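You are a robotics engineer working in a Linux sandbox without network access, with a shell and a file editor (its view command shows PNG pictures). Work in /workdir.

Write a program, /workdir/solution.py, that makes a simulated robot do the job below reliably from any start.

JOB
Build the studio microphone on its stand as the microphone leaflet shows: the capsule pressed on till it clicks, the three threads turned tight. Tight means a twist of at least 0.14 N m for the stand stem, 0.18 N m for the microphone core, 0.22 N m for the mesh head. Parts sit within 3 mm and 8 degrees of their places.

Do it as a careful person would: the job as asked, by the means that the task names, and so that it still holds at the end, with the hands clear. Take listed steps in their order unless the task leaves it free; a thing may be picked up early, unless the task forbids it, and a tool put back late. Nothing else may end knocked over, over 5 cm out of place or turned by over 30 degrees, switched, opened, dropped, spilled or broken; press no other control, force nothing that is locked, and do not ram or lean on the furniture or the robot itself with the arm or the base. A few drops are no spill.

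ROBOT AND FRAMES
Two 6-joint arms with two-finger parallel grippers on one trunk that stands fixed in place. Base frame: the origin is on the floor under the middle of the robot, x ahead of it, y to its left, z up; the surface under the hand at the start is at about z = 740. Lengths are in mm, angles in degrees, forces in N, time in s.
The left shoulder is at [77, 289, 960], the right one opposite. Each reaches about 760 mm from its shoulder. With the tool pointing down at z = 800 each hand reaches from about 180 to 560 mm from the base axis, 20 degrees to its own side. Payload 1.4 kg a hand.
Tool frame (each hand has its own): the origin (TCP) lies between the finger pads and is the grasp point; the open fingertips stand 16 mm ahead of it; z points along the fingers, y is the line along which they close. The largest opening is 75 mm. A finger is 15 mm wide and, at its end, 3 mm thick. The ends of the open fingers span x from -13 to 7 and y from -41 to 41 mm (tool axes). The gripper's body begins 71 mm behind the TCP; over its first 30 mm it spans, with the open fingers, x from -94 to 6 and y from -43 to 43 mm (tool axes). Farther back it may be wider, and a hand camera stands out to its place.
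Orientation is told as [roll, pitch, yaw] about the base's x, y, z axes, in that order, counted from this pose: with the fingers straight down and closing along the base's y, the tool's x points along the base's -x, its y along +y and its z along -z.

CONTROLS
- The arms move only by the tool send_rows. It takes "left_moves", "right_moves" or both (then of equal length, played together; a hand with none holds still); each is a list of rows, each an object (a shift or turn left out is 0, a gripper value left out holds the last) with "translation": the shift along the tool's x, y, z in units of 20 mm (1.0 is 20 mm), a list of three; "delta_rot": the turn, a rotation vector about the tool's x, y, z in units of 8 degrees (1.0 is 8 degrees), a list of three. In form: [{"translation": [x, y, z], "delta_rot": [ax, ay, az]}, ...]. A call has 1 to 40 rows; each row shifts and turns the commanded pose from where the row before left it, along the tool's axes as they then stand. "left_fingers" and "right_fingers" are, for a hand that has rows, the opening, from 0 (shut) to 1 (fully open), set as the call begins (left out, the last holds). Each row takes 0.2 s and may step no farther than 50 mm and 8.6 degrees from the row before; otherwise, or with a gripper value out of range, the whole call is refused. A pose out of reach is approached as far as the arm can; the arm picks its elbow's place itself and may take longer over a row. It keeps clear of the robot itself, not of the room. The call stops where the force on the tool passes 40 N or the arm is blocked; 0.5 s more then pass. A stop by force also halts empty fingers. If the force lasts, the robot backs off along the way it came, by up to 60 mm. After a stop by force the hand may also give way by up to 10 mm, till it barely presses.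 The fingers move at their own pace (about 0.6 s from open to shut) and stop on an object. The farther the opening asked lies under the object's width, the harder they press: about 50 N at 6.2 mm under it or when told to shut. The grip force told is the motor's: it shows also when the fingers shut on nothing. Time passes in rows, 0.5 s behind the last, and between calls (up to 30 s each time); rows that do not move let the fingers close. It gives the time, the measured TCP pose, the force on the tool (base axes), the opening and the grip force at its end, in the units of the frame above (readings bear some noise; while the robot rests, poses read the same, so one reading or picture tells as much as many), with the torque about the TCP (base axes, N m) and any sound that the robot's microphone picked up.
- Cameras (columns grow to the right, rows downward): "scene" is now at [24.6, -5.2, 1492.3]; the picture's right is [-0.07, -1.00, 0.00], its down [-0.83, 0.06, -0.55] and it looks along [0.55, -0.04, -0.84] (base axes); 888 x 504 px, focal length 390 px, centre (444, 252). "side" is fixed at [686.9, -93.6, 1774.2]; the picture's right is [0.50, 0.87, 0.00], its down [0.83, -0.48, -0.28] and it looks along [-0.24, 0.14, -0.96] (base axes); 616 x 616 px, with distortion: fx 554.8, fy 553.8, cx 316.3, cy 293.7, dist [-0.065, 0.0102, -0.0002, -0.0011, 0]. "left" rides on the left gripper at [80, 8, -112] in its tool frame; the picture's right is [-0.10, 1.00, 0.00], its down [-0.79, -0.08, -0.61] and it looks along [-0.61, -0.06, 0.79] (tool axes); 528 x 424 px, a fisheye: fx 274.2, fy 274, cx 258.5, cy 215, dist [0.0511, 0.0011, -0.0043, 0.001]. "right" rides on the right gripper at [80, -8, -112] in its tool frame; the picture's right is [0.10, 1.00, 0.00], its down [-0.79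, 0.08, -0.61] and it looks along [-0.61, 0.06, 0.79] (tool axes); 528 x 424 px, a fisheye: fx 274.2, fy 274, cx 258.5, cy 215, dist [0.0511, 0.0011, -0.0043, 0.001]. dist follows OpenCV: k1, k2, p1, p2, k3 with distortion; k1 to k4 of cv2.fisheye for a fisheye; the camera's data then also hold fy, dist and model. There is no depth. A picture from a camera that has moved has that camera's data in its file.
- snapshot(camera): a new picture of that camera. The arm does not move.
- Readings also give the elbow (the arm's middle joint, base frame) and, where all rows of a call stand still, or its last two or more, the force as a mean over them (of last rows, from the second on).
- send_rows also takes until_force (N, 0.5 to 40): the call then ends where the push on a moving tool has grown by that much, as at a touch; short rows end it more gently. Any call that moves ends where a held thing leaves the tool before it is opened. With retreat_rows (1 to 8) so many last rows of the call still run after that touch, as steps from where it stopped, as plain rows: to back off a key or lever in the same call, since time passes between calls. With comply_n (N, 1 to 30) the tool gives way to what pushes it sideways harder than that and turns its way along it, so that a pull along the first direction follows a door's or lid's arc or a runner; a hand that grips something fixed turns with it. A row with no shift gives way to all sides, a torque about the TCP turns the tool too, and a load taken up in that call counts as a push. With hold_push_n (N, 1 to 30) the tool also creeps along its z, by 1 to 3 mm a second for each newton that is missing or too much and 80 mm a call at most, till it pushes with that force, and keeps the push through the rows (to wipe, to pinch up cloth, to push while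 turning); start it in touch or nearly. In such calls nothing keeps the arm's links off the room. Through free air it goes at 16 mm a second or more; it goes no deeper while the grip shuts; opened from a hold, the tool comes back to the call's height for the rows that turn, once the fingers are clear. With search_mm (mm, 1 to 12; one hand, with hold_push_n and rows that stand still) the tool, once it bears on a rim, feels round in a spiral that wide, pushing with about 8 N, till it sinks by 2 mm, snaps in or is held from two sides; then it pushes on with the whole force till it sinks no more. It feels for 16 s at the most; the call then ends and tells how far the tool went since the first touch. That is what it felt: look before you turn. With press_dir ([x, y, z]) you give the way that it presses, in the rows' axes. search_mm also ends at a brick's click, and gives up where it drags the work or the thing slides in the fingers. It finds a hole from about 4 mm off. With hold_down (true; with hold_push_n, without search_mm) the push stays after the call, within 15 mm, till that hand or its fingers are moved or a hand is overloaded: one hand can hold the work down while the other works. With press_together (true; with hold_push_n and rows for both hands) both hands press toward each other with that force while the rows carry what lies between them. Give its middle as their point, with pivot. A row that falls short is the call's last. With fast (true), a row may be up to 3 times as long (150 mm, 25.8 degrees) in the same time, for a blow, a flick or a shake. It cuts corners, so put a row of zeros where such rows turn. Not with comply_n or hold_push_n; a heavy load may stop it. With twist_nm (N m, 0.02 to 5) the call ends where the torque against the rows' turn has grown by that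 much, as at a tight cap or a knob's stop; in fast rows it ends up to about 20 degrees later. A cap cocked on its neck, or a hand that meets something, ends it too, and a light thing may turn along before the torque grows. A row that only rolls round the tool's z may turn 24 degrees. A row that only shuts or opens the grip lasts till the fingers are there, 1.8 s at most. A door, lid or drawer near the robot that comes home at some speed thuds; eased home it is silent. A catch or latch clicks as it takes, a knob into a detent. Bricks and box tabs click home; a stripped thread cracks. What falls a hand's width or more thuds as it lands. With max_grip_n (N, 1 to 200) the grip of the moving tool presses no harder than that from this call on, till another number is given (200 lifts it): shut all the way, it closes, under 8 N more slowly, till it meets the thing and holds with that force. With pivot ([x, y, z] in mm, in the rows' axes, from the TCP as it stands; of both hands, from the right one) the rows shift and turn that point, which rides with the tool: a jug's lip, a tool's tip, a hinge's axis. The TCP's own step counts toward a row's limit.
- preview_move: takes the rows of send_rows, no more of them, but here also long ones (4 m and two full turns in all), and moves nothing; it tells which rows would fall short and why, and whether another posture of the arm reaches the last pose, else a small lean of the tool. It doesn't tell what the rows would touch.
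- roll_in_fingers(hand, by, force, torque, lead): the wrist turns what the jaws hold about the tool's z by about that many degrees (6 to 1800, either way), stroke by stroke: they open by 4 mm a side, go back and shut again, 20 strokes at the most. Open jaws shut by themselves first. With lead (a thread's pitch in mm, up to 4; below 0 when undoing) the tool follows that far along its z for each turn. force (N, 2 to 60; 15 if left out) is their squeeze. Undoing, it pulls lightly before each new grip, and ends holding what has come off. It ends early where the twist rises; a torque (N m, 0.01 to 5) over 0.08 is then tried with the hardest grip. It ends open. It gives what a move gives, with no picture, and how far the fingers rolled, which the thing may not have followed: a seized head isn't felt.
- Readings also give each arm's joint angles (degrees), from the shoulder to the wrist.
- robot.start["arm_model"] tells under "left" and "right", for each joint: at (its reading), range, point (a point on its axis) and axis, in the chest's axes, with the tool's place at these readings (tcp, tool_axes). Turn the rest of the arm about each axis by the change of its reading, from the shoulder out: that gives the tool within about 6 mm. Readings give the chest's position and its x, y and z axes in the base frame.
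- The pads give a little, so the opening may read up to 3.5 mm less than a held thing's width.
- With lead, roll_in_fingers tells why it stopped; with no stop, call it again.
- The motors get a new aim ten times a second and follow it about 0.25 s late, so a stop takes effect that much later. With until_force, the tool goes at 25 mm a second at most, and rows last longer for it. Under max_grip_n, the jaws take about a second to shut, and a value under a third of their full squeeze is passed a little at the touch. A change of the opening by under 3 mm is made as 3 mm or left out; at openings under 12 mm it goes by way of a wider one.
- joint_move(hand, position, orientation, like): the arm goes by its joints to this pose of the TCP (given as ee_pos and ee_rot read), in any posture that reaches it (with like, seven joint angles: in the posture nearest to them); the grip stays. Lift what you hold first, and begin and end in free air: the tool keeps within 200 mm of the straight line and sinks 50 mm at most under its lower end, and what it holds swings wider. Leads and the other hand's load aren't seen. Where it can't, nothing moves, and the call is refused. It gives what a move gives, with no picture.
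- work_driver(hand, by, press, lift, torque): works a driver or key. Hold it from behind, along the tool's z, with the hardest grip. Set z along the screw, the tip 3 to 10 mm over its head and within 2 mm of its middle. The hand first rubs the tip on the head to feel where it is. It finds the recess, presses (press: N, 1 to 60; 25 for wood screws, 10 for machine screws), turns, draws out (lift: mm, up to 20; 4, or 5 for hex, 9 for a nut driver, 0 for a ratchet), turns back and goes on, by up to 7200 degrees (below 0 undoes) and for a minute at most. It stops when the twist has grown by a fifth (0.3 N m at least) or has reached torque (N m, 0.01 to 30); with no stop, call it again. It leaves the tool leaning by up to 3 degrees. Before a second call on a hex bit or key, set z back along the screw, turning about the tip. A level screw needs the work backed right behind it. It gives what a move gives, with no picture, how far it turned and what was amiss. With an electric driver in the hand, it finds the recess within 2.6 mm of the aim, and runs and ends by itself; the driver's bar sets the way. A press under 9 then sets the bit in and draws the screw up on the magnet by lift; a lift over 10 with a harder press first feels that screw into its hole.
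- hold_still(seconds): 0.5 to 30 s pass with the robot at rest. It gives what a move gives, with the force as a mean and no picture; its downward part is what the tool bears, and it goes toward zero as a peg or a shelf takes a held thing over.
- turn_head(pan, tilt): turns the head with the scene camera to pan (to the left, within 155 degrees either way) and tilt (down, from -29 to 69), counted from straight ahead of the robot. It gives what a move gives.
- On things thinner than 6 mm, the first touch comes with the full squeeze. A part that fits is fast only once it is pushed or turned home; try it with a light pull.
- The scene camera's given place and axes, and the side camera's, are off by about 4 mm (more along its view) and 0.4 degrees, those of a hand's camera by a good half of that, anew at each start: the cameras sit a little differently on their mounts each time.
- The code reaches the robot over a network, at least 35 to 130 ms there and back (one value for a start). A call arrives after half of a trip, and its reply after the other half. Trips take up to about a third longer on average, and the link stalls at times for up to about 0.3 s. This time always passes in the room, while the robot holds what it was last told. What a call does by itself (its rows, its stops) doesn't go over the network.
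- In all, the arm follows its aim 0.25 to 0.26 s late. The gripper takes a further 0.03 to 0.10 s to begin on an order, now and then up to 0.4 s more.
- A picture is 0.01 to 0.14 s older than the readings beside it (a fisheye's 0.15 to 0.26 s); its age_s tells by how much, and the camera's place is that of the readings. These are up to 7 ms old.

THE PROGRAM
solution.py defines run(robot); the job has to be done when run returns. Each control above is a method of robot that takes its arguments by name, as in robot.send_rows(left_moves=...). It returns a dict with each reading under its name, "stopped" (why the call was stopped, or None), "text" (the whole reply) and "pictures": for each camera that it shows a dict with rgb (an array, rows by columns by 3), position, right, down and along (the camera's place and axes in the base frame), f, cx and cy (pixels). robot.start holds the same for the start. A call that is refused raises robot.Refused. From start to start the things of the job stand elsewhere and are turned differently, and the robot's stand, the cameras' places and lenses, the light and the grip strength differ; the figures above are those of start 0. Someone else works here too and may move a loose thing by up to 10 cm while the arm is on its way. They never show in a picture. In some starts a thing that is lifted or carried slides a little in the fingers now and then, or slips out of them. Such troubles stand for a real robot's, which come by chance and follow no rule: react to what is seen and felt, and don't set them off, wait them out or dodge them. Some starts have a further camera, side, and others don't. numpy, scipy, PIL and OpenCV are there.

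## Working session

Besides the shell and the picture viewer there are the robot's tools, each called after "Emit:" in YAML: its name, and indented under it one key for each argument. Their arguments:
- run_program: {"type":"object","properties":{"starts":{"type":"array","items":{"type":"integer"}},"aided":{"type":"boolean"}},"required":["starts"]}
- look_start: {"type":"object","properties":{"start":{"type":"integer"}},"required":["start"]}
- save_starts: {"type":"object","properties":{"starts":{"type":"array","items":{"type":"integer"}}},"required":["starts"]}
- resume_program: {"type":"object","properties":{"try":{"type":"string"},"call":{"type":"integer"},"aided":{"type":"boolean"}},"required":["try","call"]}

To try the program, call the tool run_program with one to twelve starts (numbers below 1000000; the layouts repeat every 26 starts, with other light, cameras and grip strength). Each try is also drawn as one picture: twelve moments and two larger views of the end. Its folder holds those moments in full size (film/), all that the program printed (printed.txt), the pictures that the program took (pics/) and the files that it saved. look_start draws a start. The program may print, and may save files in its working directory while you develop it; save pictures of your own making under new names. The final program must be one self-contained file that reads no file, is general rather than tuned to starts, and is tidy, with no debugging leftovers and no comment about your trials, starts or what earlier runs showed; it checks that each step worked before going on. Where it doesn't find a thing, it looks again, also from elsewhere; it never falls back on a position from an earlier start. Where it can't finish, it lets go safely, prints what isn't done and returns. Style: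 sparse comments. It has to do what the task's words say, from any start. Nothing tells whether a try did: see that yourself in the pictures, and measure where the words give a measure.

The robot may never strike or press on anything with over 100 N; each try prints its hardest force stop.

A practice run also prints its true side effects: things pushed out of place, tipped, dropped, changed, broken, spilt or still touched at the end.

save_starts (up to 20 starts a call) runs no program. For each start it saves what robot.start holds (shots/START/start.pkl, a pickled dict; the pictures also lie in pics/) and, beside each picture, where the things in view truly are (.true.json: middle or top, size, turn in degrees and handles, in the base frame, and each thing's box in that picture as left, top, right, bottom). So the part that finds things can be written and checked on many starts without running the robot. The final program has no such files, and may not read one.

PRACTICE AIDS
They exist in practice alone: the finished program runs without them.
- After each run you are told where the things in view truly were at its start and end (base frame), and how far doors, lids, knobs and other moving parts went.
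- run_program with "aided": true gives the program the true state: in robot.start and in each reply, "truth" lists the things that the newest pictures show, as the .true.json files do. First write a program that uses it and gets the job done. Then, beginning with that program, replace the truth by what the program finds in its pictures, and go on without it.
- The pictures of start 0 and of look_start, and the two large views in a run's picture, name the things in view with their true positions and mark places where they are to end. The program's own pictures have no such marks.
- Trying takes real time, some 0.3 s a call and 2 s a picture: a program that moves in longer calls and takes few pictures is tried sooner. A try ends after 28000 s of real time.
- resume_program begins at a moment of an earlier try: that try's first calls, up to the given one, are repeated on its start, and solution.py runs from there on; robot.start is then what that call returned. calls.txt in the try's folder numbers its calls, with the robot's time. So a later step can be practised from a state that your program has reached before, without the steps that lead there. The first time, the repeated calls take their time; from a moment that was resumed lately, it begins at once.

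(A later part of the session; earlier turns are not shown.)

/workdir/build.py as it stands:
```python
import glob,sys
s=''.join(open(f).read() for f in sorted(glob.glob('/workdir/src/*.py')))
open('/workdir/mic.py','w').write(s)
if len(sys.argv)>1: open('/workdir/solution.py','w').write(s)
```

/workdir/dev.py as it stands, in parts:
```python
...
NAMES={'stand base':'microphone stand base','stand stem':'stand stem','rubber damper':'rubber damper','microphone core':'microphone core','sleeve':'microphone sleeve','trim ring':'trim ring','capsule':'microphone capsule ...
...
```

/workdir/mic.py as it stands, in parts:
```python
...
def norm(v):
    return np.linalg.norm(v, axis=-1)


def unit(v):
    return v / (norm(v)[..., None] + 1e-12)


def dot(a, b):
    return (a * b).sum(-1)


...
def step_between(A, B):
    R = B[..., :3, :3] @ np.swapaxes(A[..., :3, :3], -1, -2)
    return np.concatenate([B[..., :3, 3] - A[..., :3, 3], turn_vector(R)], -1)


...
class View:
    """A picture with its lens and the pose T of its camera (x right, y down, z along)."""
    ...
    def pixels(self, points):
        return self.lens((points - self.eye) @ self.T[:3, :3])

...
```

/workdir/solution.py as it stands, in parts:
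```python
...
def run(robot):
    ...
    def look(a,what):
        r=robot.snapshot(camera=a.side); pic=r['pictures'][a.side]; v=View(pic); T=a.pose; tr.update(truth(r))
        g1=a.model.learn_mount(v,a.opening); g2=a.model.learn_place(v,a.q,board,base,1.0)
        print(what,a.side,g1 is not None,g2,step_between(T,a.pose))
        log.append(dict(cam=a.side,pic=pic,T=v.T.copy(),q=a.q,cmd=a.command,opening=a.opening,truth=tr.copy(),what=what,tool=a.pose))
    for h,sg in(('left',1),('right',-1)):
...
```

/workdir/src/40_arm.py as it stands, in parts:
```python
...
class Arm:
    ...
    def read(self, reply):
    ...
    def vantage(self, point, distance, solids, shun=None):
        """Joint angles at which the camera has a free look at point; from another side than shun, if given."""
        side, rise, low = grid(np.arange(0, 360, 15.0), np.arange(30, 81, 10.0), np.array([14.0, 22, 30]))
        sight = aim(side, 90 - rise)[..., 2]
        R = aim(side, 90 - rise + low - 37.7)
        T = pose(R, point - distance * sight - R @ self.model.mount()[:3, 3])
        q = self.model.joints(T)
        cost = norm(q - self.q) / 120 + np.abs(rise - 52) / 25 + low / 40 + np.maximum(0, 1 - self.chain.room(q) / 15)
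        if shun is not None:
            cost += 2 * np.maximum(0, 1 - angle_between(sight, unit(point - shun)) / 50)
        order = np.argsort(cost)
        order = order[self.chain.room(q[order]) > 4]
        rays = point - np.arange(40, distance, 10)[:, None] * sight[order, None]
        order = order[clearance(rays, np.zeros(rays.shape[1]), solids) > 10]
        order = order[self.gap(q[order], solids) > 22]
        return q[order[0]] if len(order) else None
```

Emit:
run_program:
  starts: [0,3]
  aided: true

```text
start 0: the program ran to its end; ended at 66 s after 42 calls; force stops 0; side effects: none; picture: runs/012_start0/film.png
truly, at the start (base frame, mm): rubber damper middle [342.0, 180.0, 757.0], turned 69.0 degrees; microphone sleeve middle [645.0, 147.0, 762.0], turned 88.0 degrees; trim ring middle [329.0, -147.0, 754.0], turned -128.0 degrees; pop shield middle [542.0, -310.0, 852.0], turned -90.0 degrees; stand stem middle [342.0, 46.0, 764.0], turned -54.0 degrees; microphone core middle [639.0, 381.0, 760.0], turned 52.0 degrees; microphone capsule middle [602.0, -185.0, 762.0], turned 67.0 degrees; mesh head middle [401.0, -216.0, 775.0], turned 12.0 degrees; microphone stand base middle [480.0, -70.0, 768.0], turned -90.0 degrees; microphone work board middle [470.0, -70.0, 754.0], turned -90.0 degrees; folded orange t-shirt middle [463.0, -510.0, 771.0], turned -89.0 degrees; folded orange t-shirt middle [473.0, -506.0, 750.0], turned -91.0 degrees
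truly, at the end (base frame, mm): rubber damper middle [342.0, 180.0, 757.0], turned 69.0 degrees; microphone sleeve middle [645.0, 147.0, 762.0], turned 88.0 degrees; trim ring middle [329.0, -147.0, 754.0], turned -129.0 degrees; pop shield middle [542.0, -310.0, 852.0], turned -90.0 degrees; stand stem middle [342.0, 46.0, 764.0], turned -54.0 degrees; microphone core middle [639.0, 381.0, 760.0], turned 52.0 degrees; microphone capsule middle [602.0, -185.0, 762.0], turned 67.0 degrees; mesh head middle [464.0, -214.0, 775.0], turned 22.0 degrees; folded orange t-shirt middle [463.0, -510.0, 771.0], turned -89.0 degrees; folded orange t-shirt middle [473.0, -506.0, 750.0], turned -91.0 degrees; yellow block middle [515.0, 658.0, 752.0], turned -86.0 degrees; red block middle [593.0, 658.0, 765.0], turned -95.0 degrees
[1.5 1.9 0. ]
survey left True (array([ 0.5, -0.4]), np.float64(0.7501450908051016), np.int64(45)) [ 3.6  1.9  7.3 -1.1 -2.9 -0.6]
survey left True (array([ 0.2, -0.3]), np.float64(0.6485740148033037), np.int64(77)) [-1.2 -0.9 -4.1  0.2 -0.1  0. ]
stand stem left True (array([ 0.4, -0.8]), np.float64(0.8197804362935469), np.int64(46)) [ 0.8  0.9 -0.9  0.2  0.1  0. ]
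stand stem left True (array([ 0.8, -0.8]), np.float64(0.6855235458847792), np.int64(44)) [-1.1  1.  -1.7  0.3 -0.2 -0.4]
rubber damper left True (array([ 1.3, -0.2]), np.float64(0.7762072833289163), np.int64(46)) [-0.2 -0.6 -0.5 -0.  -0.1 -0.2]
rubber damper left True (array([ 2.2, -0. ]), np.float64(0.8576527439069602), np.int64(17)) [ 0.3 -0.5 -0.2 -0.1  0.1  0.2]
microphone core left True (array([0., 0.]), np.float64(1.4142135623730951), np.int64(0)) [ 0.9 -2.   1.3 -0.3 -0.1 -0.1]
microphone core left True None [ 0.  0.  0. -0. -0. -0.]
sleeve left True (array([0.1, 0.4]), np.float64(1.1526330512589247), np.int64(3)) [-0.8  0.  -0.   0.1  0.1 -0.1]
sleeve left True (array([ 0.3, -0.8]), np.float64(0.9637184235424094), np.int64(43)) [ 0.1  1.  -0.3 -0.2 -0.1  0.1]
survey right True (array([0.9, 0.3]), np.float64(0.5908395085859806), np.int64(49)) [ 3.8  2.2  2.9 -0.7 -0.4  1.7]
survey right True (array([0.1, 0.8]), np.float64(0.6705805452809657), np.int64(84)) [ 1.1 -1.6  1.  -0.1 -0.1  0.1]
trim ring right True (array([0.8, 1. ]), np.float64(0.8403426006856851), np.int64(54)) [ 1.5 -0.9 -0.6  0.1  0.1  0. ]
trim ring right True (array([ 1.1, -0.5]), np.float64(0.686815921096061), np.int64(39)) [-1.7 -0.5 -0.2 -0.5  0.   0.2]
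capsule right True (array([0.5, 0.2]), np.float64(0.7810340093073825), np.int64(43)) [-1.  -1.6 -1.6 -0.2  0.1 -0. ]
capsule right True (array([0., 0.]), np.float64(1.4142135623730951), np.int64(0)) [-0.1  0.4 -1.1 -0.1 -0.1  0.2]
mesh head right True (array([ 0.7, -0.6]), np.float64(0.5541266816745997), np.int64(49)) [-0.   0.3  0.2 -0.4 -0.2  0.3]
mesh head right True (array([0.7, 0.8]), np.float64(0.5334731189310936), np.int64(51)) [-0.2 -0.3  0.2 -0.  -0.1 -0.2]

start 3: the program ran to its end; ended at 64 s after 38 calls; force stops 0; side effects: none; picture: runs/012_start3/film.png
truly, at the start (base frame, mm): rubber damper middle [518.0, 292.0, 757.0], turned 176.0 degrees; microphone sleeve middle [408.0, 30.0, 776.0], turned -56.0 degrees; trim ring middle [411.0, -249.0, 756.0], turned 107.0 degrees; pop shield middle [592.0, -210.0, 852.0], turned -90.0 degrees; stand stem middle [499.0, 363.0, 752.0], turned 108.0 degrees; microphone core middle [421.0, 284.0, 772.0], turned -14.0 degrees; microphone capsule middle [439.0, -88.0, 762.0], turned -124.0 degrees; mesh head middle [704.0, -128.0, 762.0], turned 93.0 degrees; microphone stand base middle [530.0, 30.0, 768.0], turned -90.0 degrees; microphone work board middle [520.0, 30.0, 754.0], turned -90.0 degrees; folded orange t-shirt middle [513.0, -410.0, 771.0], turned -89.0 degrees; folded orange t-shirt middle [523.0, -406.0, 750.0], turned -91.0 degrees
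truly, at the end (base frame, mm): rubber damper middle [518.0, 292.0, 757.0], turned 176.0 degrees; microphone sleeve middle [408.0, 30.0, 776.0], turned -56.0 degrees; trim ring middle [411.0, -249.0, 756.0], turned 107.0 degrees; pop shield middle [592.0, -210.0, 852.0], turned -90.0 degrees; stand stem middle [499.0, 363.0, 752.0], turned 108.0 degrees; microphone core middle [421.0, 284.0, 772.0], turned -14.0 degrees; microphone capsule middle [439.0, -88.0, 762.0], turned -124.0 degrees; mesh head middle [704.0, -128.0, 762.0], turned 93.0 degrees; folded orange t-shirt middle [513.0, -410.0, 771.0], turned -89.0 degrees; folded orange t-shirt middle [523.0, -406.0, 750.0], turned -91.0 degrees; earplug case middle [530.0, -695.0, 749.0], turned -2.0 degrees
[4.9 9.4 0. ]
survey left True (array([ 0.9, -0.8]), np.float64(0.6335097944194513), np.int64(45)) [ 6.8 10.6  7.1 -1.2 -3.2  2.8]
survey left True (array([ 0.4, -0.7]), np.float64(0.6482227980488265), np.int64(80)) [-4.9 -0.7 -1.4  0.5  0.   0. ]
stand stem left True (array([1.7, 0.4]), np.float64(0.8183555788528549), np.int64(25)) [-2.3 -0.2  1.4 -0.  -0.3  0.2]
stand stem left True (array([0., 0.]), np.float64(1.4142135623730951), np.int64(0)) [-0.3 -1.1  0.3  0.  -0.1 -0. ]
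rubber damper left True (array([0.4, 0.1]), np.float64(0.773883880554155), np.int64(6)) [-0.3  0.3 -0.1  0.4 -0.2  0.1]
rubber damper left True (array([ 0.3, -1.4]), np.float64(0.7480607898281676), np.int64(24)) [-1.4  1.3 -0.3 -0.1 -0.5 -0. ]
microphone core left True (array([ 0.6, -0.5]), np.float64(0.754180014197801), np.int64(40)) [ 0.4  0.3 -0.3 -0.2 -0.1  0.4]
microphone core left True (array([0., 0.]), np.float64(1.4142135623730951), np.int64(0)) [-0.4 -0.8 -0.1  0.1 -0.1 -0.3]
sleeve left True (array([ 0.9, -0.1]), np.float64(0.5496828968210901), np.int64(67)) [-0.1  2.2 -2.7  0.7 -0.3 -0. ]
sleeve left True (array([ 0.6, -0.7]), np.float64(0.7169581002218767), np.int64(63)) [ 1.5  0.9 -1.8  0.4  0.1  0.2]
survey right True (array([1.2, 0.6]), np.float64(0.5686974034808147), np.int64(54)) [ 7.4 12.   9.8  1.5 -4.4  0.2]
survey right True (array([0.4, 0.8]), np.float64(0.6210345071878487), np.int64(84)) [-0.9 -0.3 -3.9 -0.2 -0.2  0.1]
trim ring right True (array([1.2, 0.6]), np.float64(0.7694150192230224), np.int64(56)) [-4.2  1.   1.   0.1 -0.1 -0.3]
trim ring right True (array([0., 0.]), np.float64(1.4142135623730951), np.int64(0)) [-0.7  0.6 -1.  -0.2  0.1  0.3]
capsule right True (array([0.3, 0.8]), np.float64(0.5977400225023107), np.int64(60)) [-0.1 -0.6 -0.3 -0.4 -0.1 -0.1]
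capsule right True (array([0.1, 1.2]), np.float64(0.7619305631341654), np.int64(57)) [ 0.8 -0.9  0.1  0.  -0.2  0.1]
no vantage mesh head 230
no vantage mesh head 170
```

```bash
cd /workdir; python3 - <<'E'
s=open('src/40_arm.py').read()
s=s.replace("np.arange(30, 81, 10.0), np.array([14.0, 22, 30]))","np.arange(20, 81, 10.0), np.array([6.0, 14, 22, 30]))")
s=s.replace("np.abs(rise - 52) / 25 + low / 40 +","np.abs(rise - 52) / 25 + np.abs(low - 15) / 25\n        cost +=")
open('src/40_arm.py','w').write(s)
s=open('solution.py').read()
s=s.replace("        print(what,a.side,g1 is not None,g2,step_between(T,a.pose))\n","        if g1 is None or g2 is None: print(what,a.side,g1 is not None,g2 is not None)\n")
open('solution.py','w').write(s)
E
python3 build.py; cp solution.py collect.py
```

```text
(no output)
```

Emit:
run_program:
  starts: [1,2,4,5,11,13,14,18,20,21,25,41]
  aided: true

```text
start 1: the program ran to its end; ended at 65 s after 42 calls; force stops 0; side effects: none; picture: runs/013_start1/film.png
truly, at the start (base frame, mm): rubber damper middle [602.0, 307.0, 757.0], turned 0.0 degrees; microphone sleeve middle [492.0, 208.0, 776.0], turned -105.0 degrees; trim ring middle [332.0, -171.0, 755.0], turned -98.0 degrees; pop shield middle [542.0, -210.0, 852.0], turned -90.0 degrees; stand stem middle [359.0, 262.0, 764.0], turned -78.0 degrees; microphone core middle [324.0, 148.0, 768.0], turned 121.0 degrees; microphone capsule middle [521.0, 136.0, 762.0], turned 82.0 degrees; mesh head middle [600.0, -11.0, 775.0], turned -84.0 degrees; microphone stand base middle [480.0, 30.0, 768.0], turned -90.0 degrees; microphone work board middle [470.0, 30.0, 754.0], turned -90.0 degrees; folded orange t-shirt middle [463.0, -410.0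, 771.0], turned -89.0 degrees
truly, at the end (base frame, mm): rubber damper middle [602.0, 307.0, 757.0], turned 0.0 degrees; microphone sleeve middle [492.0, 208.0, 776.0], turned -105.0 degrees; trim ring middle [332.0, -171.0, 755.0], turned -98.0 degrees; pop shield middle [542.0, -210.0, 852.0], turned -90.0 degrees; stand stem middle [359.0, 262.0, 764.0], turned -78.0 degrees; microphone core middle [324.0, 148.0, 768.0], turned 121.0 degrees; microphone capsule middle [521.0, 136.0, 762.0], turned 82.0 degrees; mesh head middle [600.0, -11.0, 775.0], turned -84.0 degrees; folded orange t-shirt middle [463.0, -410.0, 771.0], turned -89.0 degrees; folded orange t-shirt middle [473.0, -406.0, 750.0], turned -91.0 degrees; earplug case middle [480.0, -695.0, 749.0], turned -2.0 degrees
[2.4 3.  0. ]

start 2: the program ran to its end; ended at 66 s after 40 calls; force stops 0; side effects: none; picture: runs/013_start2/film.png
truly, at the start (base frame, mm): rubber damper middle [277.0, 265.0, 753.0], turned -80.0 degrees; microphone sleeve middle [502.0, 330.0, 776.0], turned -23.0 degrees; trim ring middle [289.0, -205.0, 756.0], turned 144.0 degrees; pop shield middle [492.0, -210.0, 852.0], turned -90.0 degrees; stand stem middle [309.0, 363.0, 752.0], turned 116.0 degrees; microphone core middle [400.0, 325.0, 770.0], turned -153.0 degrees; microphone capsule middle [472.0, 147.0, 762.0], turned 98.0 degrees; mesh head middle [511.0, -129.0, 775.0], turned 101.0 degrees; microphone stand base middle [430.0, 30.0, 768.0], turned -90.0 degrees; microphone work board middle [420.0, 30.0, 754.0], turned -90.0 degrees; folded orange t-shirt middle [413.0, -410.0, 771.0], turned -89.0 degrees
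truly, at the end (base frame, mm): rubber damper middle [277.0, 265.0, 753.0], turned -80.0 degrees; microphone sleeve middle [502.0, 330.0, 776.0], turned -23.0 degrees; trim ring middle [289.0, -205.0, 756.0], turned 144.0 degrees; pop shield middle [492.0, -210.0, 852.0], turned -90.0 degrees; stand stem middle [309.0, 363.0, 752.0], turned 116.0 degrees; microphone core middle [400.0, 325.0, 770.0], turned -153.0 degrees; microphone capsule middle [472.0, 147.0, 762.0], turned 98.0 degrees; mesh head middle [511.0, -129.0, 775.0], turned 101.0 degrees; folded orange t-shirt middle [413.0, -410.0, 771.0], turned -89.0 degrees; folded orange t-shirt middle [423.0, -406.0, 750.0], turned -91.0 degrees; earplug case middle [430.0, -695.0, 749.0], turned -2.0 degrees; yellow block middle [465.0, 758.0, 752.0], turned -86.0 degrees; orange t-shirt middle [665.0, -456.0, 778.0], its own corners (two of the hem, then the upper outer ends) [[653.0, -475.0, 745.0], [662.0, -423.0, 746.0], [636.0, -367.0, 745.0], [726.0, -505.0, 745.0]], the middle of its top edge [658.0, -430.0, 813.0], 18% lying open
[-8.9 -0.9  0. ]
stand stem left True False
no vantage mesh head 170

start 4: the program ran to its end; ended at 66 s after 42 calls; force stops 0; side effects: none; picture: runs/013_start4/film.png
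truly, at the start (base frame, mm): rubber damper middle [330.0, 138.0, 754.0], turned -80.0 degrees; microphone sleeve middle [414.0, 209.0, 776.0], turned -97.0 degrees; trim ring middle [349.0, -77.0, 756.0], turned 156.0 degrees; pop shield middle [542.0, -210.0, 852.0], turned -90.0 degrees; stand stem middle [455.0, 153.0, 764.0], turned -92.0 degrees; microphone core middle [621.0, 298.0, 766.0], turned 2.0 degrees; microphone capsule middle [399.0, -157.0, 762.0], turned -107.0 degrees; mesh head middle [488.0, -82.0, 775.0], turned 95.0 degrees; microphone stand base middle [480.0, 30.0, 768.0], turned -90.0 degrees; microphone work board middle [470.0, 30.0, 754.0], turned -90.0 degrees; folded orange t-shirt middle [463.0, -410.0, 771.0], turned -89.0 degrees; folded orange t-shirt middle [473.0, -406.0, 750.0], turned -91.0 degrees
truly, at the end (base frame, mm): rubber damper middle [330.0, 138.0, 754.0], turned -80.0 degrees; microphone sleeve middle [414.0, 209.0, 776.0], turned -97.0 degrees; trim ring middle [349.0, -77.0, 756.0], turned 156.0 degrees; pop shield middle [542.0, -210.0, 852.0], turned -90.0 degrees; stand stem middle [455.0, 153.0, 764.0], turned -92.0 degrees; microphone core middle [621.0, 298.0, 766.0], turned 2.0 degrees; microphone capsule middle [399.0, -157.0, 762.0], turned -107.0 degrees; mesh head middle [488.0, -82.0, 775.0], turned 95.0 degrees; folded orange t-shirt middle [463.0, -410.0, 771.0], turned -89.0 degrees; folded orange t-shirt middle [473.0, -406.0, 750.0], turned -91.0 degrees; earplug case middle [480.0, -695.0, 749.0], turned -2.0 degrees
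[-1.2  8.9  0. ]
microphone core left True False

start 5: the program ran to its end; ended at 69 s after 42 calls; force stops 0; side effects: none; picture: runs/013_start5/film.png
truly, at the start (base frame, mm): rubber damper middle [336.0, 171.0, 757.0], turned 116.0 degrees; microphone sleeve middle [646.0, 93.0, 761.0], turned 94.0 degrees; trim ring middle [385.0, -354.0, 756.0], turned -176.0 degrees; pop shield middle [542.0, -310.0, 852.0], turned -90.0 degrees; stand stem middle [380.0, -96.0, 764.0], turned -50.0 degrees; microphone core middle [483.0, -266.0, 772.0], turned 124.0 degrees; microphone capsule middle [424.0, -237.0, 762.0], turned 31.0 degrees; mesh head middle [571.0, -201.0, 775.0], turned -164.0 degrees; microphone stand base middle [480.0, -70.0, 768.0], turned -90.0 degrees; microphone work board middle [470.0, -70.0, 754.0], turned -90.0 degrees; folded orange t-shirt middle [463.0, -510.0, 771.0], turned -89.0 degrees; folded orange t-shirt middle [473.0, -506.0, 750.0], turned -91.0 degrees
truly, at the end (base frame, mm): rubber damper middle [336.0, 171.0, 757.0], turned 116.0 degrees; microphone sleeve middle [646.0, 93.0, 761.0], turned 94.0 degrees; trim ring middle [385.0, -354.0, 756.0], turned -176.0 degrees; pop shield middle [542.0, -310.0, 852.0], turned -90.0 degrees; stand stem middle [380.0, -96.0, 764.0], turned -50.0 degrees; microphone core middle [483.0, -266.0, 772.0], turned 124.0 degrees; microphone capsule middle [424.0, -237.0, 762.0], turned 31.0 degrees; mesh head middle [571.0, -201.0, 775.0], turned -164.0 degrees; folded orange t-shirt middle [463.0, -510.0, 771.0], turned -89.0 degrees; folded orange t-shirt middle [473.0, -506.0, 750.0], turned -91.0 degrees; yellow block middle [515.0, 658.0, 752.0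], turned -86.0 degrees; red block middle [593.0, 658.0, 765.0], turned -95.0 degrees
[-4.6  7.3  0. ]

start 11: the program ran to its end; ended at 69 s after 41 calls; force stops 0; side effects: none; picture: runs/013_start11/film.png
truly, at the start (base frame, mm): rubber damper middle [280.0, 202.0, 755.0], turned 87.0 degrees; microphone sleeve middle [541.0, 252.0, 776.0], turned -133.0 degrees; trim ring middle [279.0, 39.0, 754.0], turned 47.0 degrees; pop shield middle [492.0, -260.0, 852.0], turned -90.0 degrees; stand stem middle [271.0, 253.0, 755.0], turned -129.0 degrees; microphone core middle [343.0, 131.0, 772.0], turned -48.0 degrees; microphone capsule middle [375.0, -193.0, 762.0], turned 25.0 degrees; mesh head middle [578.0, -157.0, 763.0], turned 22.0 degrees; microphone stand base middle [430.0, -20.0, 768.0], turned -90.0 degrees; microphone work board middle [420.0, -20.0, 754.0], turned -90.0 degrees
truly, at the end (base frame, mm): rubber damper middle [280.0, 202.0, 755.0], turned 87.0 degrees; microphone sleeve middle [541.0, 252.0, 776.0], turned -133.0 degrees; trim ring middle [279.0, 39.0, 754.0], turned 47.0 degrees; pop shield middle [492.0, -260.0, 852.0], turned -90.0 degrees; stand stem middle [271.0, 253.0, 755.0], turned -129.0 degrees; microphone core middle [343.0, 131.0, 772.0], turned -48.0 degrees; microphone capsule middle [428.0, -121.0, 762.0], turned 28.0 degrees; mesh head middle [578.0, -157.0, 763.0], turned 22.0 degrees; folded orange t-shirt middle [413.0, -460.0, 771.0], turned -89.0 degrees; folded orange t-shirt middle [423.0, -455.0, 750.0], turned -91.0 degrees; yellow block middle [465.0, 708.0, 752.0], turned -86.0 degrees; earplug case middle [430.0, -745.0, 749.0], turned -2.0 degrees; red block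 middle [543.0, 708.0, 765.0], turned -95.0 degrees; orange t-shirt middle [665.0, -505.0, 778.0], its own corners (two of the hem, then the upper outer ends) [[653.0, -524.0, 745.0], [663.0, -473.0, 746.0], [636.0, -417.0, 745.0], [727.0, -555.0, 745.0]], the middle of its top edge [658.0, -480.0, 813.0], 18% lying open
[ -6.4 -10.8   0. ]
the left hand was stopped on its way time: 15.1
left_ee_pos: [234.2, 274.2, 845.6]
left_ee_rot: [-1.9, -9.6, -18.7]
left_wrist_force: [-0.5, 1.3, -0.3]
left_moment: [-0.01, -0.02, -0.01]
left_gripper_width: 74.9
left_gripper_force: 0.0
left_joint angles: [7.7, -12.3, 0.0, 146.6, 36.7, 86.3, -10.9]
left_elbow: [23.9, 305.0, 1218.1]
left
trim ring left False True

start 13: the program ran to its end; ended at 63 s after 42 calls; force stops 0; side effects: none; picture: runs/013_start13/film.png
truly, at the start (base frame, mm): rubber damper middle [561.0, 11.0, 754.0], turned -52.0 degrees; microphone sleeve middle [303.0, 139.0, 776.0], turned -100.0 degrees; trim ring middle [402.0, -357.0, 756.0], turned -7.0 degrees; pop shield middle [492.0, -360.0, 852.0], turned -90.0 degrees; stand stem middle [532.0, 119.0, 764.0], turned -143.0 degrees; microphone core middle [445.0, 84.0, 772.0], turned -74.0 degrees; microphone capsule middle [554.0, -88.0, 762.0], turned 124.0 degrees; mesh head middle [602.0, -307.0, 762.0], turned 89.0 degrees; folded orange t-shirt middle [413.0, -560.0, 771.0], turned -89.0 degrees; folded orange t-shirt middle [423.0, -556.0, 750.0], turned -91.0 degrees; yellow block middle [465.0, 608.0, 752.0], turned -86.0 degrees; red block middle [543.0, 608.0, 765.0], turned -95.0 degrees; teal block middle [621.0, 608.0, 777.0], turned -87.0 degrees
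truly, at the end (base frame, mm): rubber damper middle [561.0, 11.0, 754.0], turned -52.0 degrees; microphone sleeve middle [303.0, 139.0, 776.0], turned -100.0 degrees; trim ring middle [402.0, -357.0, 756.0], turned -7.0 degrees; pop shield middle [492.0, -360.0, 852.0], turned -90.0 degrees; stand stem middle [532.0, 119.0, 764.0], turned -143.0 degrees; microphone core middle [445.0, 84.0, 772.0], turned -74.0 degrees; microphone capsule middle [554.0, -88.0, 762.0], turned 124.0 degrees; mesh head middle [602.0, -307.0, 762.0], turned 89.0 degrees; folded orange t-shirt middle [413.0, -560.0, 771.0], turned -89.0 degrees; folded orange t-shirt middle [423.0, -556.0, 750.0], turned -91.0 degrees; yellow block middle [465.0, 608.0, 752.0], turned -86.0 degrees; red block middle [543.0, 608.0, 765.0], turned -95.0 degrees; microphone stand base middle [430.0, -120.0, 768.0], turned -90.0 degrees; microphone work board middle [420.0, -120.0, 754.0], turned -90.0 degrees; teal block middle [621.0, 608.0, 777.0], turned -87.0 degrees
[3.6 0.7 0. ]
mesh head right True False

start 14: the program ran to its end; ended at 66 s after 40 calls; force stops 0; side effects: none; picture: runs/013_start14/film.png
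truly, at the start (base frame, mm): rubber damper middle [633.0, 55.0, 757.0], turned 4.0 degrees; microphone sleeve middle [461.0, 91.0, 776.0], turned -133.0 degrees; trim ring middle [430.0, -332.0, 756.0], turned -172.0 degrees; pop shield middle [592.0, -360.0, 852.0], turned -90.0 degrees; stand stem middle [390.0, 116.0, 764.0], turned -3.0 degrees; microphone core middle [402.0, -49.0, 772.0], turned 97.0 degrees; microphone capsule middle [530.0, -270.0, 762.0], turned 106.0 degrees; mesh head middle [691.0, -313.0, 763.0], turned 75.0 degrees; microphone stand base middle [530.0, -120.0, 768.0], turned -90.0 degrees; microphone work board middle [520.0, -120.0, 754.0], turned -90.0 degrees; yellow block middle [565.0, 608.0, 752.0], turned -86.0 degrees; red block middle [643.0, 608.0, 765.0], turned -95.0 degrees
truly, at the end (base frame, mm): rubber damper middle [633.0, 55.0, 757.0], turned 4.0 degrees; microphone sleeve middle [461.0, 91.0, 776.0], turned -133.0 degrees; trim ring middle [430.0, -332.0, 756.0], turned -172.0 degrees; pop shield middle [592.0, -360.0, 852.0], turned -90.0 degrees; stand stem middle [390.0, 116.0, 764.0], turned -3.0 degrees; microphone core middle [402.0, -49.0, 772.0], turned 97.0 degrees; microphone capsule middle [530.0, -270.0, 762.0], turned 106.0 degrees; mesh head middle [691.0, -313.0, 763.0], turned 75.0 degrees; folded orange t-shirt middle [513.0, -560.0, 771.0], turned -89.0 degrees; folded orange t-shirt middle [523.0, -556.0, 750.0], turned -91.0 degrees; yellow block middle [565.0, 608.0, 752.0], turned -86.0 degrees
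[-2.7 -3.8  0. ]
mesh head right True False
no vantage mesh head 170

start 18: the program ran to its end; ended at 69 s after 42 calls; force stops 0; side effects: none; picture: runs/013_start18/film.png
truly, at the start (base frame, mm): rubber damper middle [568.0, 246.0, 757.0], turned -63.0 degrees; microphone sleeve middle [419.0, 103.0, 776.0], turned 34.0 degrees; trim ring middle [502.0, -291.0, 756.0], turned 42.0 degrees; pop shield middle [592.0, -260.0, 852.0], turned -90.0 degrees; stand stem middle [506.0, 216.0, 764.0], turned -93.0 degrees; microphone core middle [425.0, 180.0, 772.0], turned -168.0 degrees; microphone capsule middle [540.0, -213.0, 762.0], turned 155.0 degrees; mesh head middle [679.0, -26.0, 763.0], turned 5.0 degrees; folded orange t-shirt middle [513.0, -459.0, 771.0], turned -89.0 degrees; folded orange t-shirt middle [523.0, -455.0, 750.0], turned -91.0 degrees; earplug case middle [530.0, -745.0, 749.0], turned -2.0 degrees; yellow block middle [565.0, 708.0, 752.0], turned -86.0 degrees
truly, at the end (base frame, mm): rubber damper middle [568.0, 246.0, 757.0], turned -63.0 degrees; microphone sleeve middle [419.0, 103.0, 776.0], turned 34.0 degrees; trim ring middle [456.0, -237.0, 756.0], turned 42.0 degrees; pop shield middle [592.0, -260.0, 852.0], turned -90.0 degrees; stand stem middle [506.0, 216.0, 764.0], turned -93.0 degrees; microphone core middle [425.0, 180.0, 772.0], turned -168.0 degrees; microphone capsule middle [540.0, -213.0, 762.0], turned 155.0 degrees; mesh head middle [679.0, -26.0, 763.0], turned 5.0 degrees; folded orange t-shirt middle [513.0, -459.0, 771.0], turned -89.0 degrees; folded orange t-shirt middle [523.0, -455.0, 750.0], turned -91.0 degrees
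[-2.9 -2.1  0. ]

start 20: the program ran to its end; ended at 69 s after 42 calls; force stops 0; side effects: none; picture: runs/013_start20/film.png
truly, at the start (base frame, mm): rubber damper middle [487.0, 38.0, 757.0], turned 179.0 degrees; microphone sleeve middle [407.0, 49.0, 776.0], turned -44.0 degrees; trim ring middle [386.0, -397.0, 756.0], turned -26.0 degrees; pop shield middle [592.0, -360.0, 852.0], turned -90.0 degrees; stand stem middle [445.0, 192.0, 764.0], turned 59.0 degrees; microphone core middle [383.0, -142.0, 770.0], turned 178.0 degrees; microphone capsule middle [481.0, -305.0, 762.0], turned -33.0 degrees; mesh head middle [675.0, -244.0, 769.0], turned -72.0 degrees; microphone stand base middle [530.0, -120.0, 768.0], turned -90.0 degrees; microphone work board middle [520.0, -120.0, 754.0], turned -90.0 degrees; folded orange t-shirt middle [513.0, -560.0, 771.0], turned -89.0 degrees; folded orange t-shirt middle [523.0, -556.0, 750.0], turned -91.0 degrees; yellow block middle [565.0, 608.0, 752.0], turned -86.0 degrees
truly, at the end (base frame, mm): rubber damper middle [487.0, 38.0, 757.0], turned 179.0 degrees; microphone sleeve middle [407.0, 49.0, 776.0], turned -44.0 degrees; trim ring middle [386.0, -397.0, 756.0], turned -26.0 degrees; pop shield middle [592.0, -360.0, 852.0], turned -90.0 degrees; stand stem middle [445.0, 192.0, 764.0], turned 59.0 degrees; microphone core middle [383.0, -142.0, 770.0], turned 178.0 degrees; microphone capsule middle [481.0, -305.0, 762.0], turned -33.0 degrees; mesh head middle [675.0, -244.0, 769.0], turned -72.0 degrees; folded orange t-shirt middle [513.0, -560.0, 771.0], turned -89.0 degrees; folded orange t-shirt middle [523.0, -556.0, 750.0], turned -91.0 degrees; yellow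 block middle [565.0, 608.0, 752.0], turned -86.0 degrees
[-0.4  7.1  0. ]

start 21: the program ran to its end; ended at 60 s after 38 calls; force stops 0; side effects: none; picture: runs/013_start21/film.png
truly, at the start (base frame, mm): rubber damper middle [401.0, -98.0, 757.0], turned -85.0 degrees; microphone sleeve middle [529.0, 215.0, 776.0], turned -176.0 degrees; trim ring middle [415.0, -270.0, 756.0], turned 116.0 degrees; pop shield middle [592.0, -310.0, 852.0], turned -90.0 degrees; stand stem middle [447.0, 232.0, 764.0], turned -97.0 degrees; microphone core middle [409.0, 16.0, 772.0], turned -22.0 degrees; microphone capsule middle [679.0, -259.0, 752.0], turned 93.0 degrees; mesh head middle [477.0, -189.0, 775.0], turned 114.0 degrees; microphone stand base middle [530.0, -70.0, 768.0], turned -90.0 degrees; microphone work board middle [520.0, -70.0, 754.0], turned -90.0 degrees; folded orange t-shirt middle [513.0, -510.0, 771.0], turned -89.0 degrees; folded orange t-shirt middle [523.0, -506.0, 750.0], turned -91.0 degrees
truly, at the end (base frame, mm): rubber damper middle [401.0, -98.0, 757.0], turned -85.0 degrees; microphone sleeve middle [529.0, 215.0, 776.0], turned -176.0 degrees; trim ring middle [415.0, -270.0, 756.0], turned 116.0 degrees; pop shield middle [592.0, -310.0, 852.0], turned -90.0 degrees; stand stem middle [447.0, 232.0, 764.0], turned -97.0 degrees; microphone core middle [409.0, 16.0, 772.0], turned -22.0 degrees; microphone capsule middle [679.0, -259.0, 752.0], turned 93.0 degrees; mesh head middle [477.0, -189.0, 775.0], turned 114.0 degrees; folded orange t-shirt middle [513.0, -510.0, 771.0], turned -89.0 degrees; folded orange t-shirt middle [523.0, -506.0, 750.0], turned -91.0 degrees; yellow block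 middle [565.0, 658.0, 752.0], turned -86.0 degrees
[-5.5 -3.9  0. ]
no vantage capsule 230
no vantage capsule 170

start 25: the program crashed; ended at 62 s after 41 calls; force stops 0; side effects: none; picture: runs/013_start25/film.png
truly, at the start (base frame, mm): rubber damper middle [290.0, 226.0, 757.0], turned -67.0 degrees; microphone sleeve middle [602.0, 243.0, 761.0], turned -94.0 degrees; trim ring middle [278.0, -54.0, 754.0], turned 60.0 degrees; pop shield middle [492.0, -210.0, 852.0], turned -90.0 degrees; stand stem middle [387.0, 320.0, 764.0], turned -16.0 degrees; microphone core middle [503.0, 325.0, 771.0], turned 32.0 degrees; microphone capsule middle [575.0, -10.0, 750.0], turned -56.0 degrees; mesh head middle [521.0, -121.0, 775.0], turned 50.0 degrees; folded orange t-shirt middle [413.0, -410.0, 771.0], turned -89.0 degrees; folded orange t-shirt middle [423.0, -406.0, 750.0], turned -91.0 degrees; microphone stand base middle [430.0, 30.0, 768.0], turned -90.0 degrees; microphone work board middle [420.0, 30.0, 754.0], turned -90.0 degrees; earplug case middle [430.0, -695.0, 749.0], turned -2.0 degrees; orange t-shirt middle [665.0, -456.0, 778.0], its own corners (two of the hem, then the upper outer ends) [[653.0, -475.0, 745.0], [662.0, -423.0, 746.0], [636.0, -367.0, 745.0], [726.0, -505.0, 745.0]], the middle of its top edge [658.0, -430.0, 813.0], 18% lying open; card tray middle [665.0, -445.0, 762.0], turned -90.0 degrees
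truly, at the end (base frame, mm): rubber damper middle [290.0, 226.0, 757.0], turned -67.0 degrees; microphone sleeve middle [602.0, 243.0, 761.0], turned -94.0 degrees; trim ring middle [278.0, -54.0, 754.0], turned 60.0 degrees; pop shield middle [492.0, -210.0, 852.0], turned -90.0 degrees; stand stem middle [387.0, 320.0, 764.0], turned -16.0 degrees; microphone core middle [503.0, 325.0, 771.0], turned 32.0 degrees; microphone capsule middle [575.0, -10.0, 750.0], turned -56.0 degrees; mesh head middle [521.0, -121.0, 775.0], turned 50.0 degrees; microphone stand base middle [430.0, 30.0, 768.0], turned -90.0 degrees; microphone work board middle [420.0, 30.0, 754.0], turned -90.0 degrees; folded orange t-shirt middle [423.0, -406.0, 750.0], turned -91.0 degrees; folded orange t-shirt middle [413.0, -410.0, 771.0], turned -89.0 degrees; preamp leaflet middle [874.0, -270.0, 873.0], turned -90.0 degrees; card tray middle [665.0, -445.0, 762.0], turned -90.0 degrees; orange t-shirt middle [665.0, -456.0, 778.0], its own corners (two of the hem, then the upper outer ends) [[653.0, -475.0, 745.0], [662.0, -423.0, 746.0], [636.0, -367.0, 745.0], [726.0, -505.0, 745.0]], the middle of its top edge [658.0, -430.0, 813.0], 18% lying open; microphone leaflet middle [862.0, 177.0, 873.0], turned -90.0 degrees
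[ 2.6 -1.2  0. ]
Traceback (most recent call last):
  File "solution.py", line 38, in run
    a.travel(a.chain.joints(pose(TOOL_DOWN,PARK[h])),solids())
    ~~~~~~~~^^^^^^^^^^^^^^^^^^^^^^^^^^^^^^^^^^^^^^^^^^^^^^^^^^
  File "/workdir/mic.py", line 735, in travel
    if not self.follow(self.route(goal, solids), speed):
                       ~~~~~~~~~~^^^^^^^^^^^^^^
  File "/workdir/mic.py", line 732, in route
    raise Trouble("the %s hand has no free way" % self.side)
mic.Trouble: the right hand has no free way

start 41: the program ran to its end; ended at 65 s after 40 calls; force stops 0; side effects: none; picture: runs/013_start41/film.png
truly, at the start (base frame, mm): rubber damper middle [341.0, 101.0, 757.0], turned -59.0 degrees; microphone sleeve middle [644.0, 248.0, 761.0], turned -84.0 degrees; trim ring middle [329.0, -87.0, 754.0], turned -101.0 degrees; pop shield middle [542.0, -160.0, 852.0], turned -90.0 degrees; stand stem middle [460.0, 219.0, 764.0], turned 60.0 degrees; microphone core middle [320.0, 311.0, 766.0], turned -171.0 degrees; microphone capsule middle [589.0, -65.0, 762.0], turned -99.0 degrees; mesh head middle [473.0, -93.0, 775.0], turned 126.0 degrees; folded orange t-shirt middle [463.0, -360.0, 771.0], turned -89.0 degrees; folded orange t-shirt middle [473.0, -356.0, 750.0], turned -91.0 degrees; microphone stand base middle [480.0, 80.0, 768.0], turned -90.0 degrees; microphone work board middle [470.0, 80.0, 754.0], turned -90.0 degrees; earplug case middle [480.0, -645.0, 749.0], turned -2.0 degrees
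truly, at the end (base frame, mm): rubber damper middle [341.0, 101.0, 757.0], turned -59.0 degrees; microphone sleeve middle [644.0, 248.0, 761.0], turned -84.0 degrees; trim ring middle [329.0, -87.0, 754.0], turned -101.0 degrees; pop shield middle [542.0, -160.0, 852.0], turned -90.0 degrees; stand stem middle [460.0, 219.0, 764.0], turned 60.0 degrees; microphone core middle [322.0, 312.0, 766.0], turned -179.0 degrees; microphone capsule middle [589.0, -65.0, 762.0], turned -99.0 degrees; mesh head middle [473.0, -93.0, 775.0], turned 126.0 degrees; folded orange t-shirt middle [463.0, -360.0, 771.0], turned -89.0 degrees; folded orange t-shirt middle [473.0, -356.0, 750.0], turned -91.0 degrees; earplug case middle [480.0, -645.0, 749.0], turned -2.0 degrees
[0.1 2.6 0. ]
no vantage capsule 170
```

```bash
cd /workdir; cat > data.py <<'E'
from dev import *
import glob
def load():
    out=[]
    for f in sorted(glob.glob('/workdir/runs/01[23]_start*/log.pkl')):
        d=pickle.load(open(f,'rb')); d['s']=int(f.split('start')[1].split('/')[0]); out.append(d)
    return out
def view(l):
    v=View(l['pic']); v.T=l['T'].copy(); return v
def crop(v,c,mm,size=300,draw=None):
    """virtual pinhole looking at c, up = world z"""
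    z=unit(c-v.eye); x=unit(np.cross(z,Z)); y=np.cross(z,x)
    g=(np.arange(size)-size/2+.5)*mm/size
    P=c+g[None,:,None]*x+g[:,None,None]*y
    uv=v.pixels(P).astype(np.float32)
    im=cv2.remap(v.rgb,uv,None,cv2.INTER_CUBIC).clip(0,255)
    im=(255*(im/255)**.8)[...,::-1].astype(np.uint8).copy()
    def px(p):
        d=p-v.eye; p=v.eye+d*(norm(c-v.eye)/dot(d,z))[...,None]
        return np.stack([dot(p-c,x),dot(p-c,y)],-1)*size/mm+size/2-.5
    return im,px
def sheet(ims,out,cols):
    ims=list(ims)
    while len(ims)%cols: ims.append(np.zeros_like(ims[0]))
    cv2.imwrite(out,np.vstack([np.hstack(ims[i:i+cols]) for i in range(0,len(ims),cols)]))
E
cat > t14.py <<'E'
from data import *
D=load()
for name,mm,out in(('microphone core',125,'a'),('stand stem',90,'b')):
    ims=[]
    for d in D:
        for l in [l for l in d['log'] if l.get('what')==name][-1:]:
            c=np.array(l['truth'][NAMES[name]]['centre'])+d['off']
            im,_=crop(view(l),c,mm,380); cv2.putText(im,str(d['s']),(4,14),0,.5,(0,255,255)); ims.append(im)
    sheet(ims[:12],f'pics/{out}.png',4)
E
python3 t14.py
```

```text
(no output)
```

View /workdir/pics/a.png

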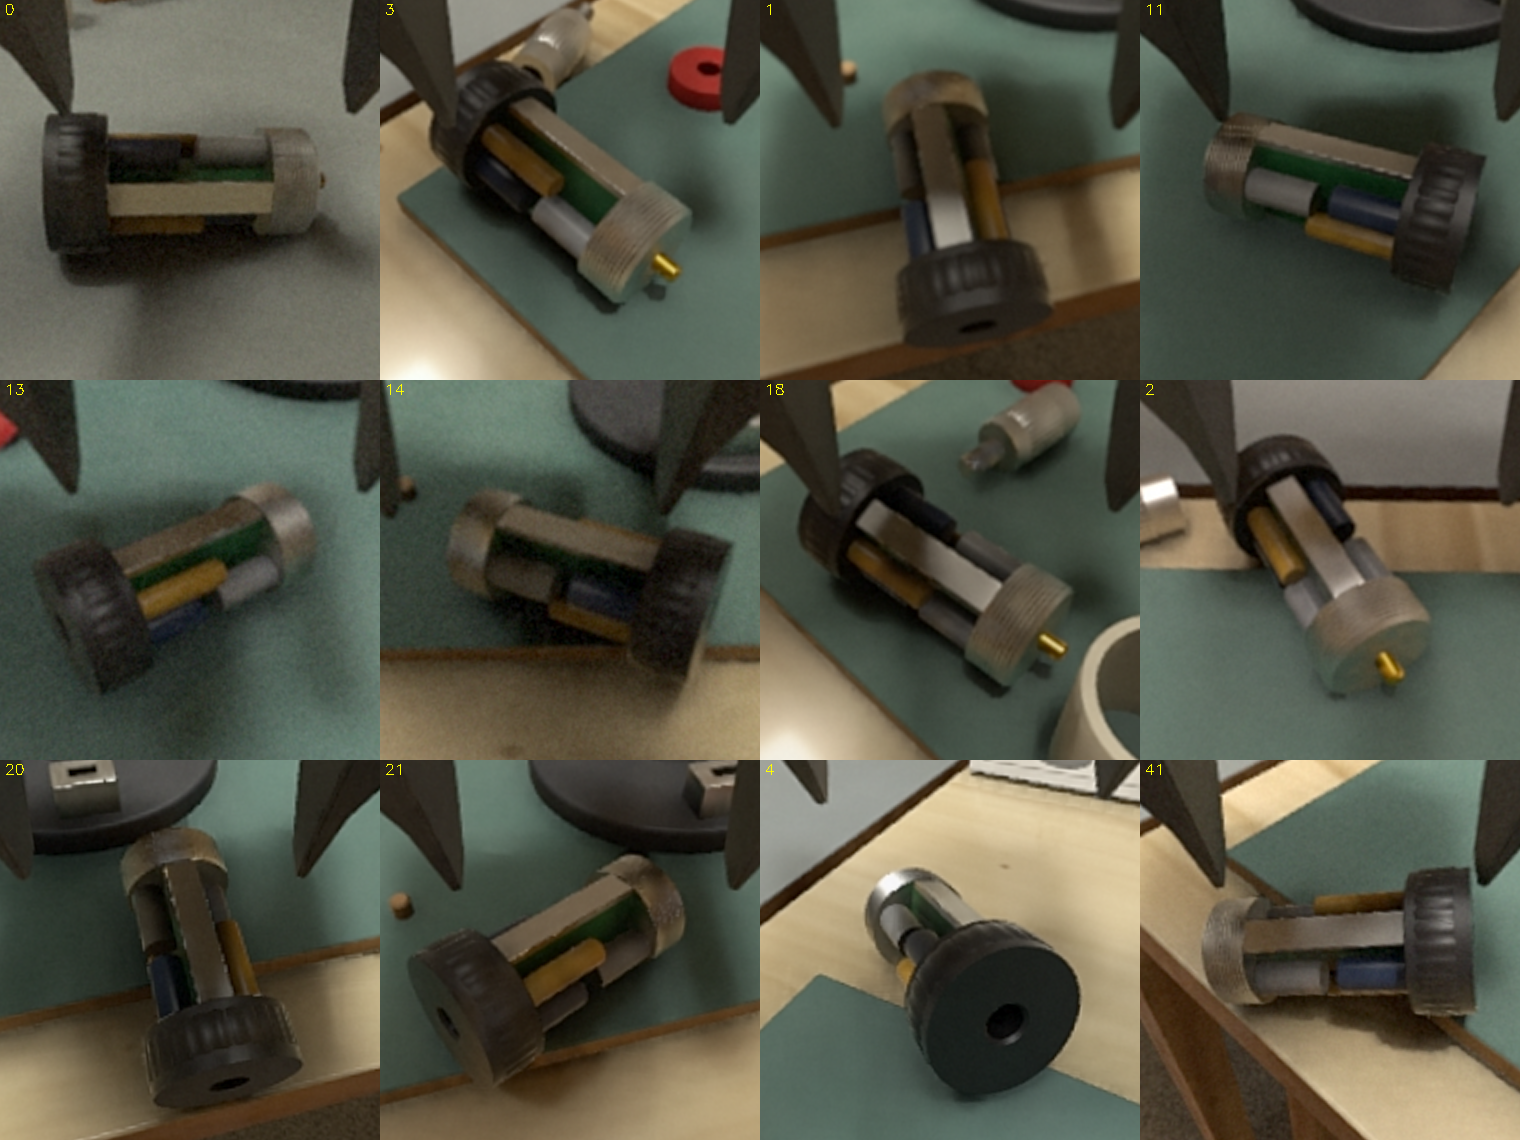

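View /workdir/pics/b.png

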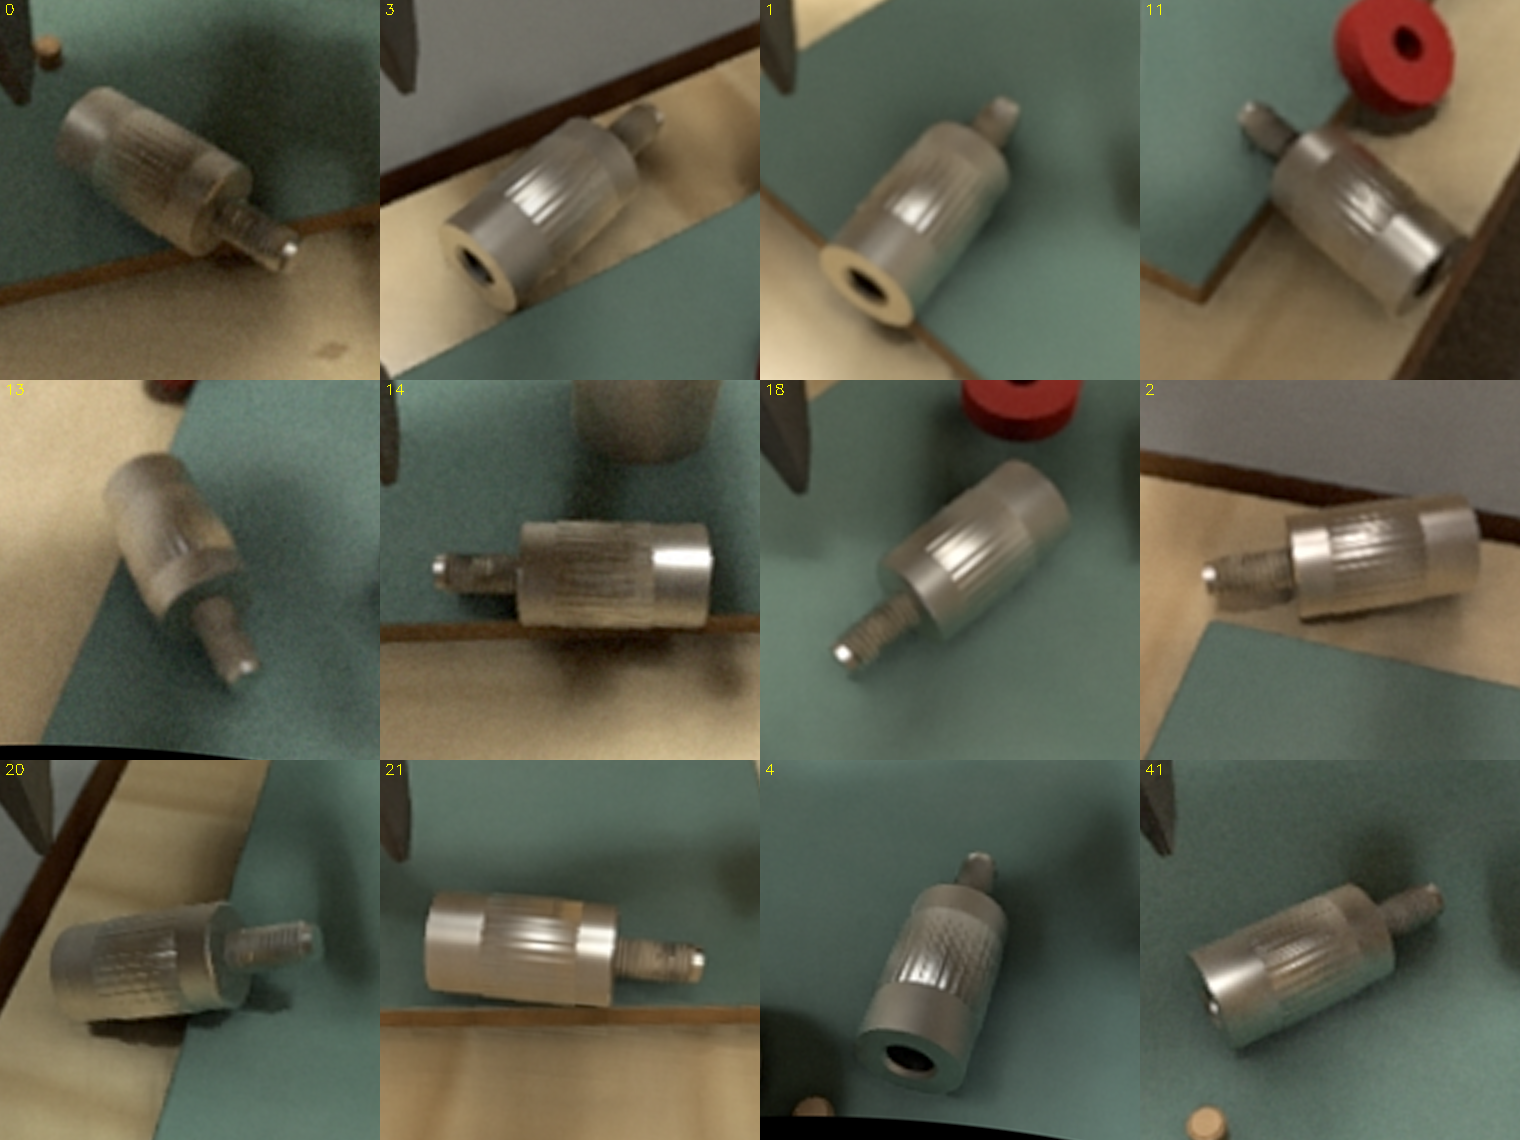

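```bash
cd /workdir; cat > t14.py <<'E'
from data import *
D=load(); ims=[]
for name,mm,ss in(('sleeve',85,(0,5,41,1,14,20)),('mesh head',85,(0,13,14,20,18,21)),('capsule',50,(0,1,14,20,4,41)),('trim ring',70,(0,1,11,41,14,20)),('rubber damper',55,(2,4,11,13,14,20))):
    for s in ss:
        d=[d for d in D if d['s']==s][0]
        l=[l for l in d['log'] if l.get('what')==name][-1]
        c=np.array(l['truth'][NAMES[name]]['centre'])+d['off']
        im,_=crop(view(l),c,mm,260); cv2.putText(im,str(d['s']),(4,14),0,.5,(0,255,255)); ims.append(im)
sheet(ims,f'pics/a.png',6)
E
python3 t14.py
```

```text
(no output)
```

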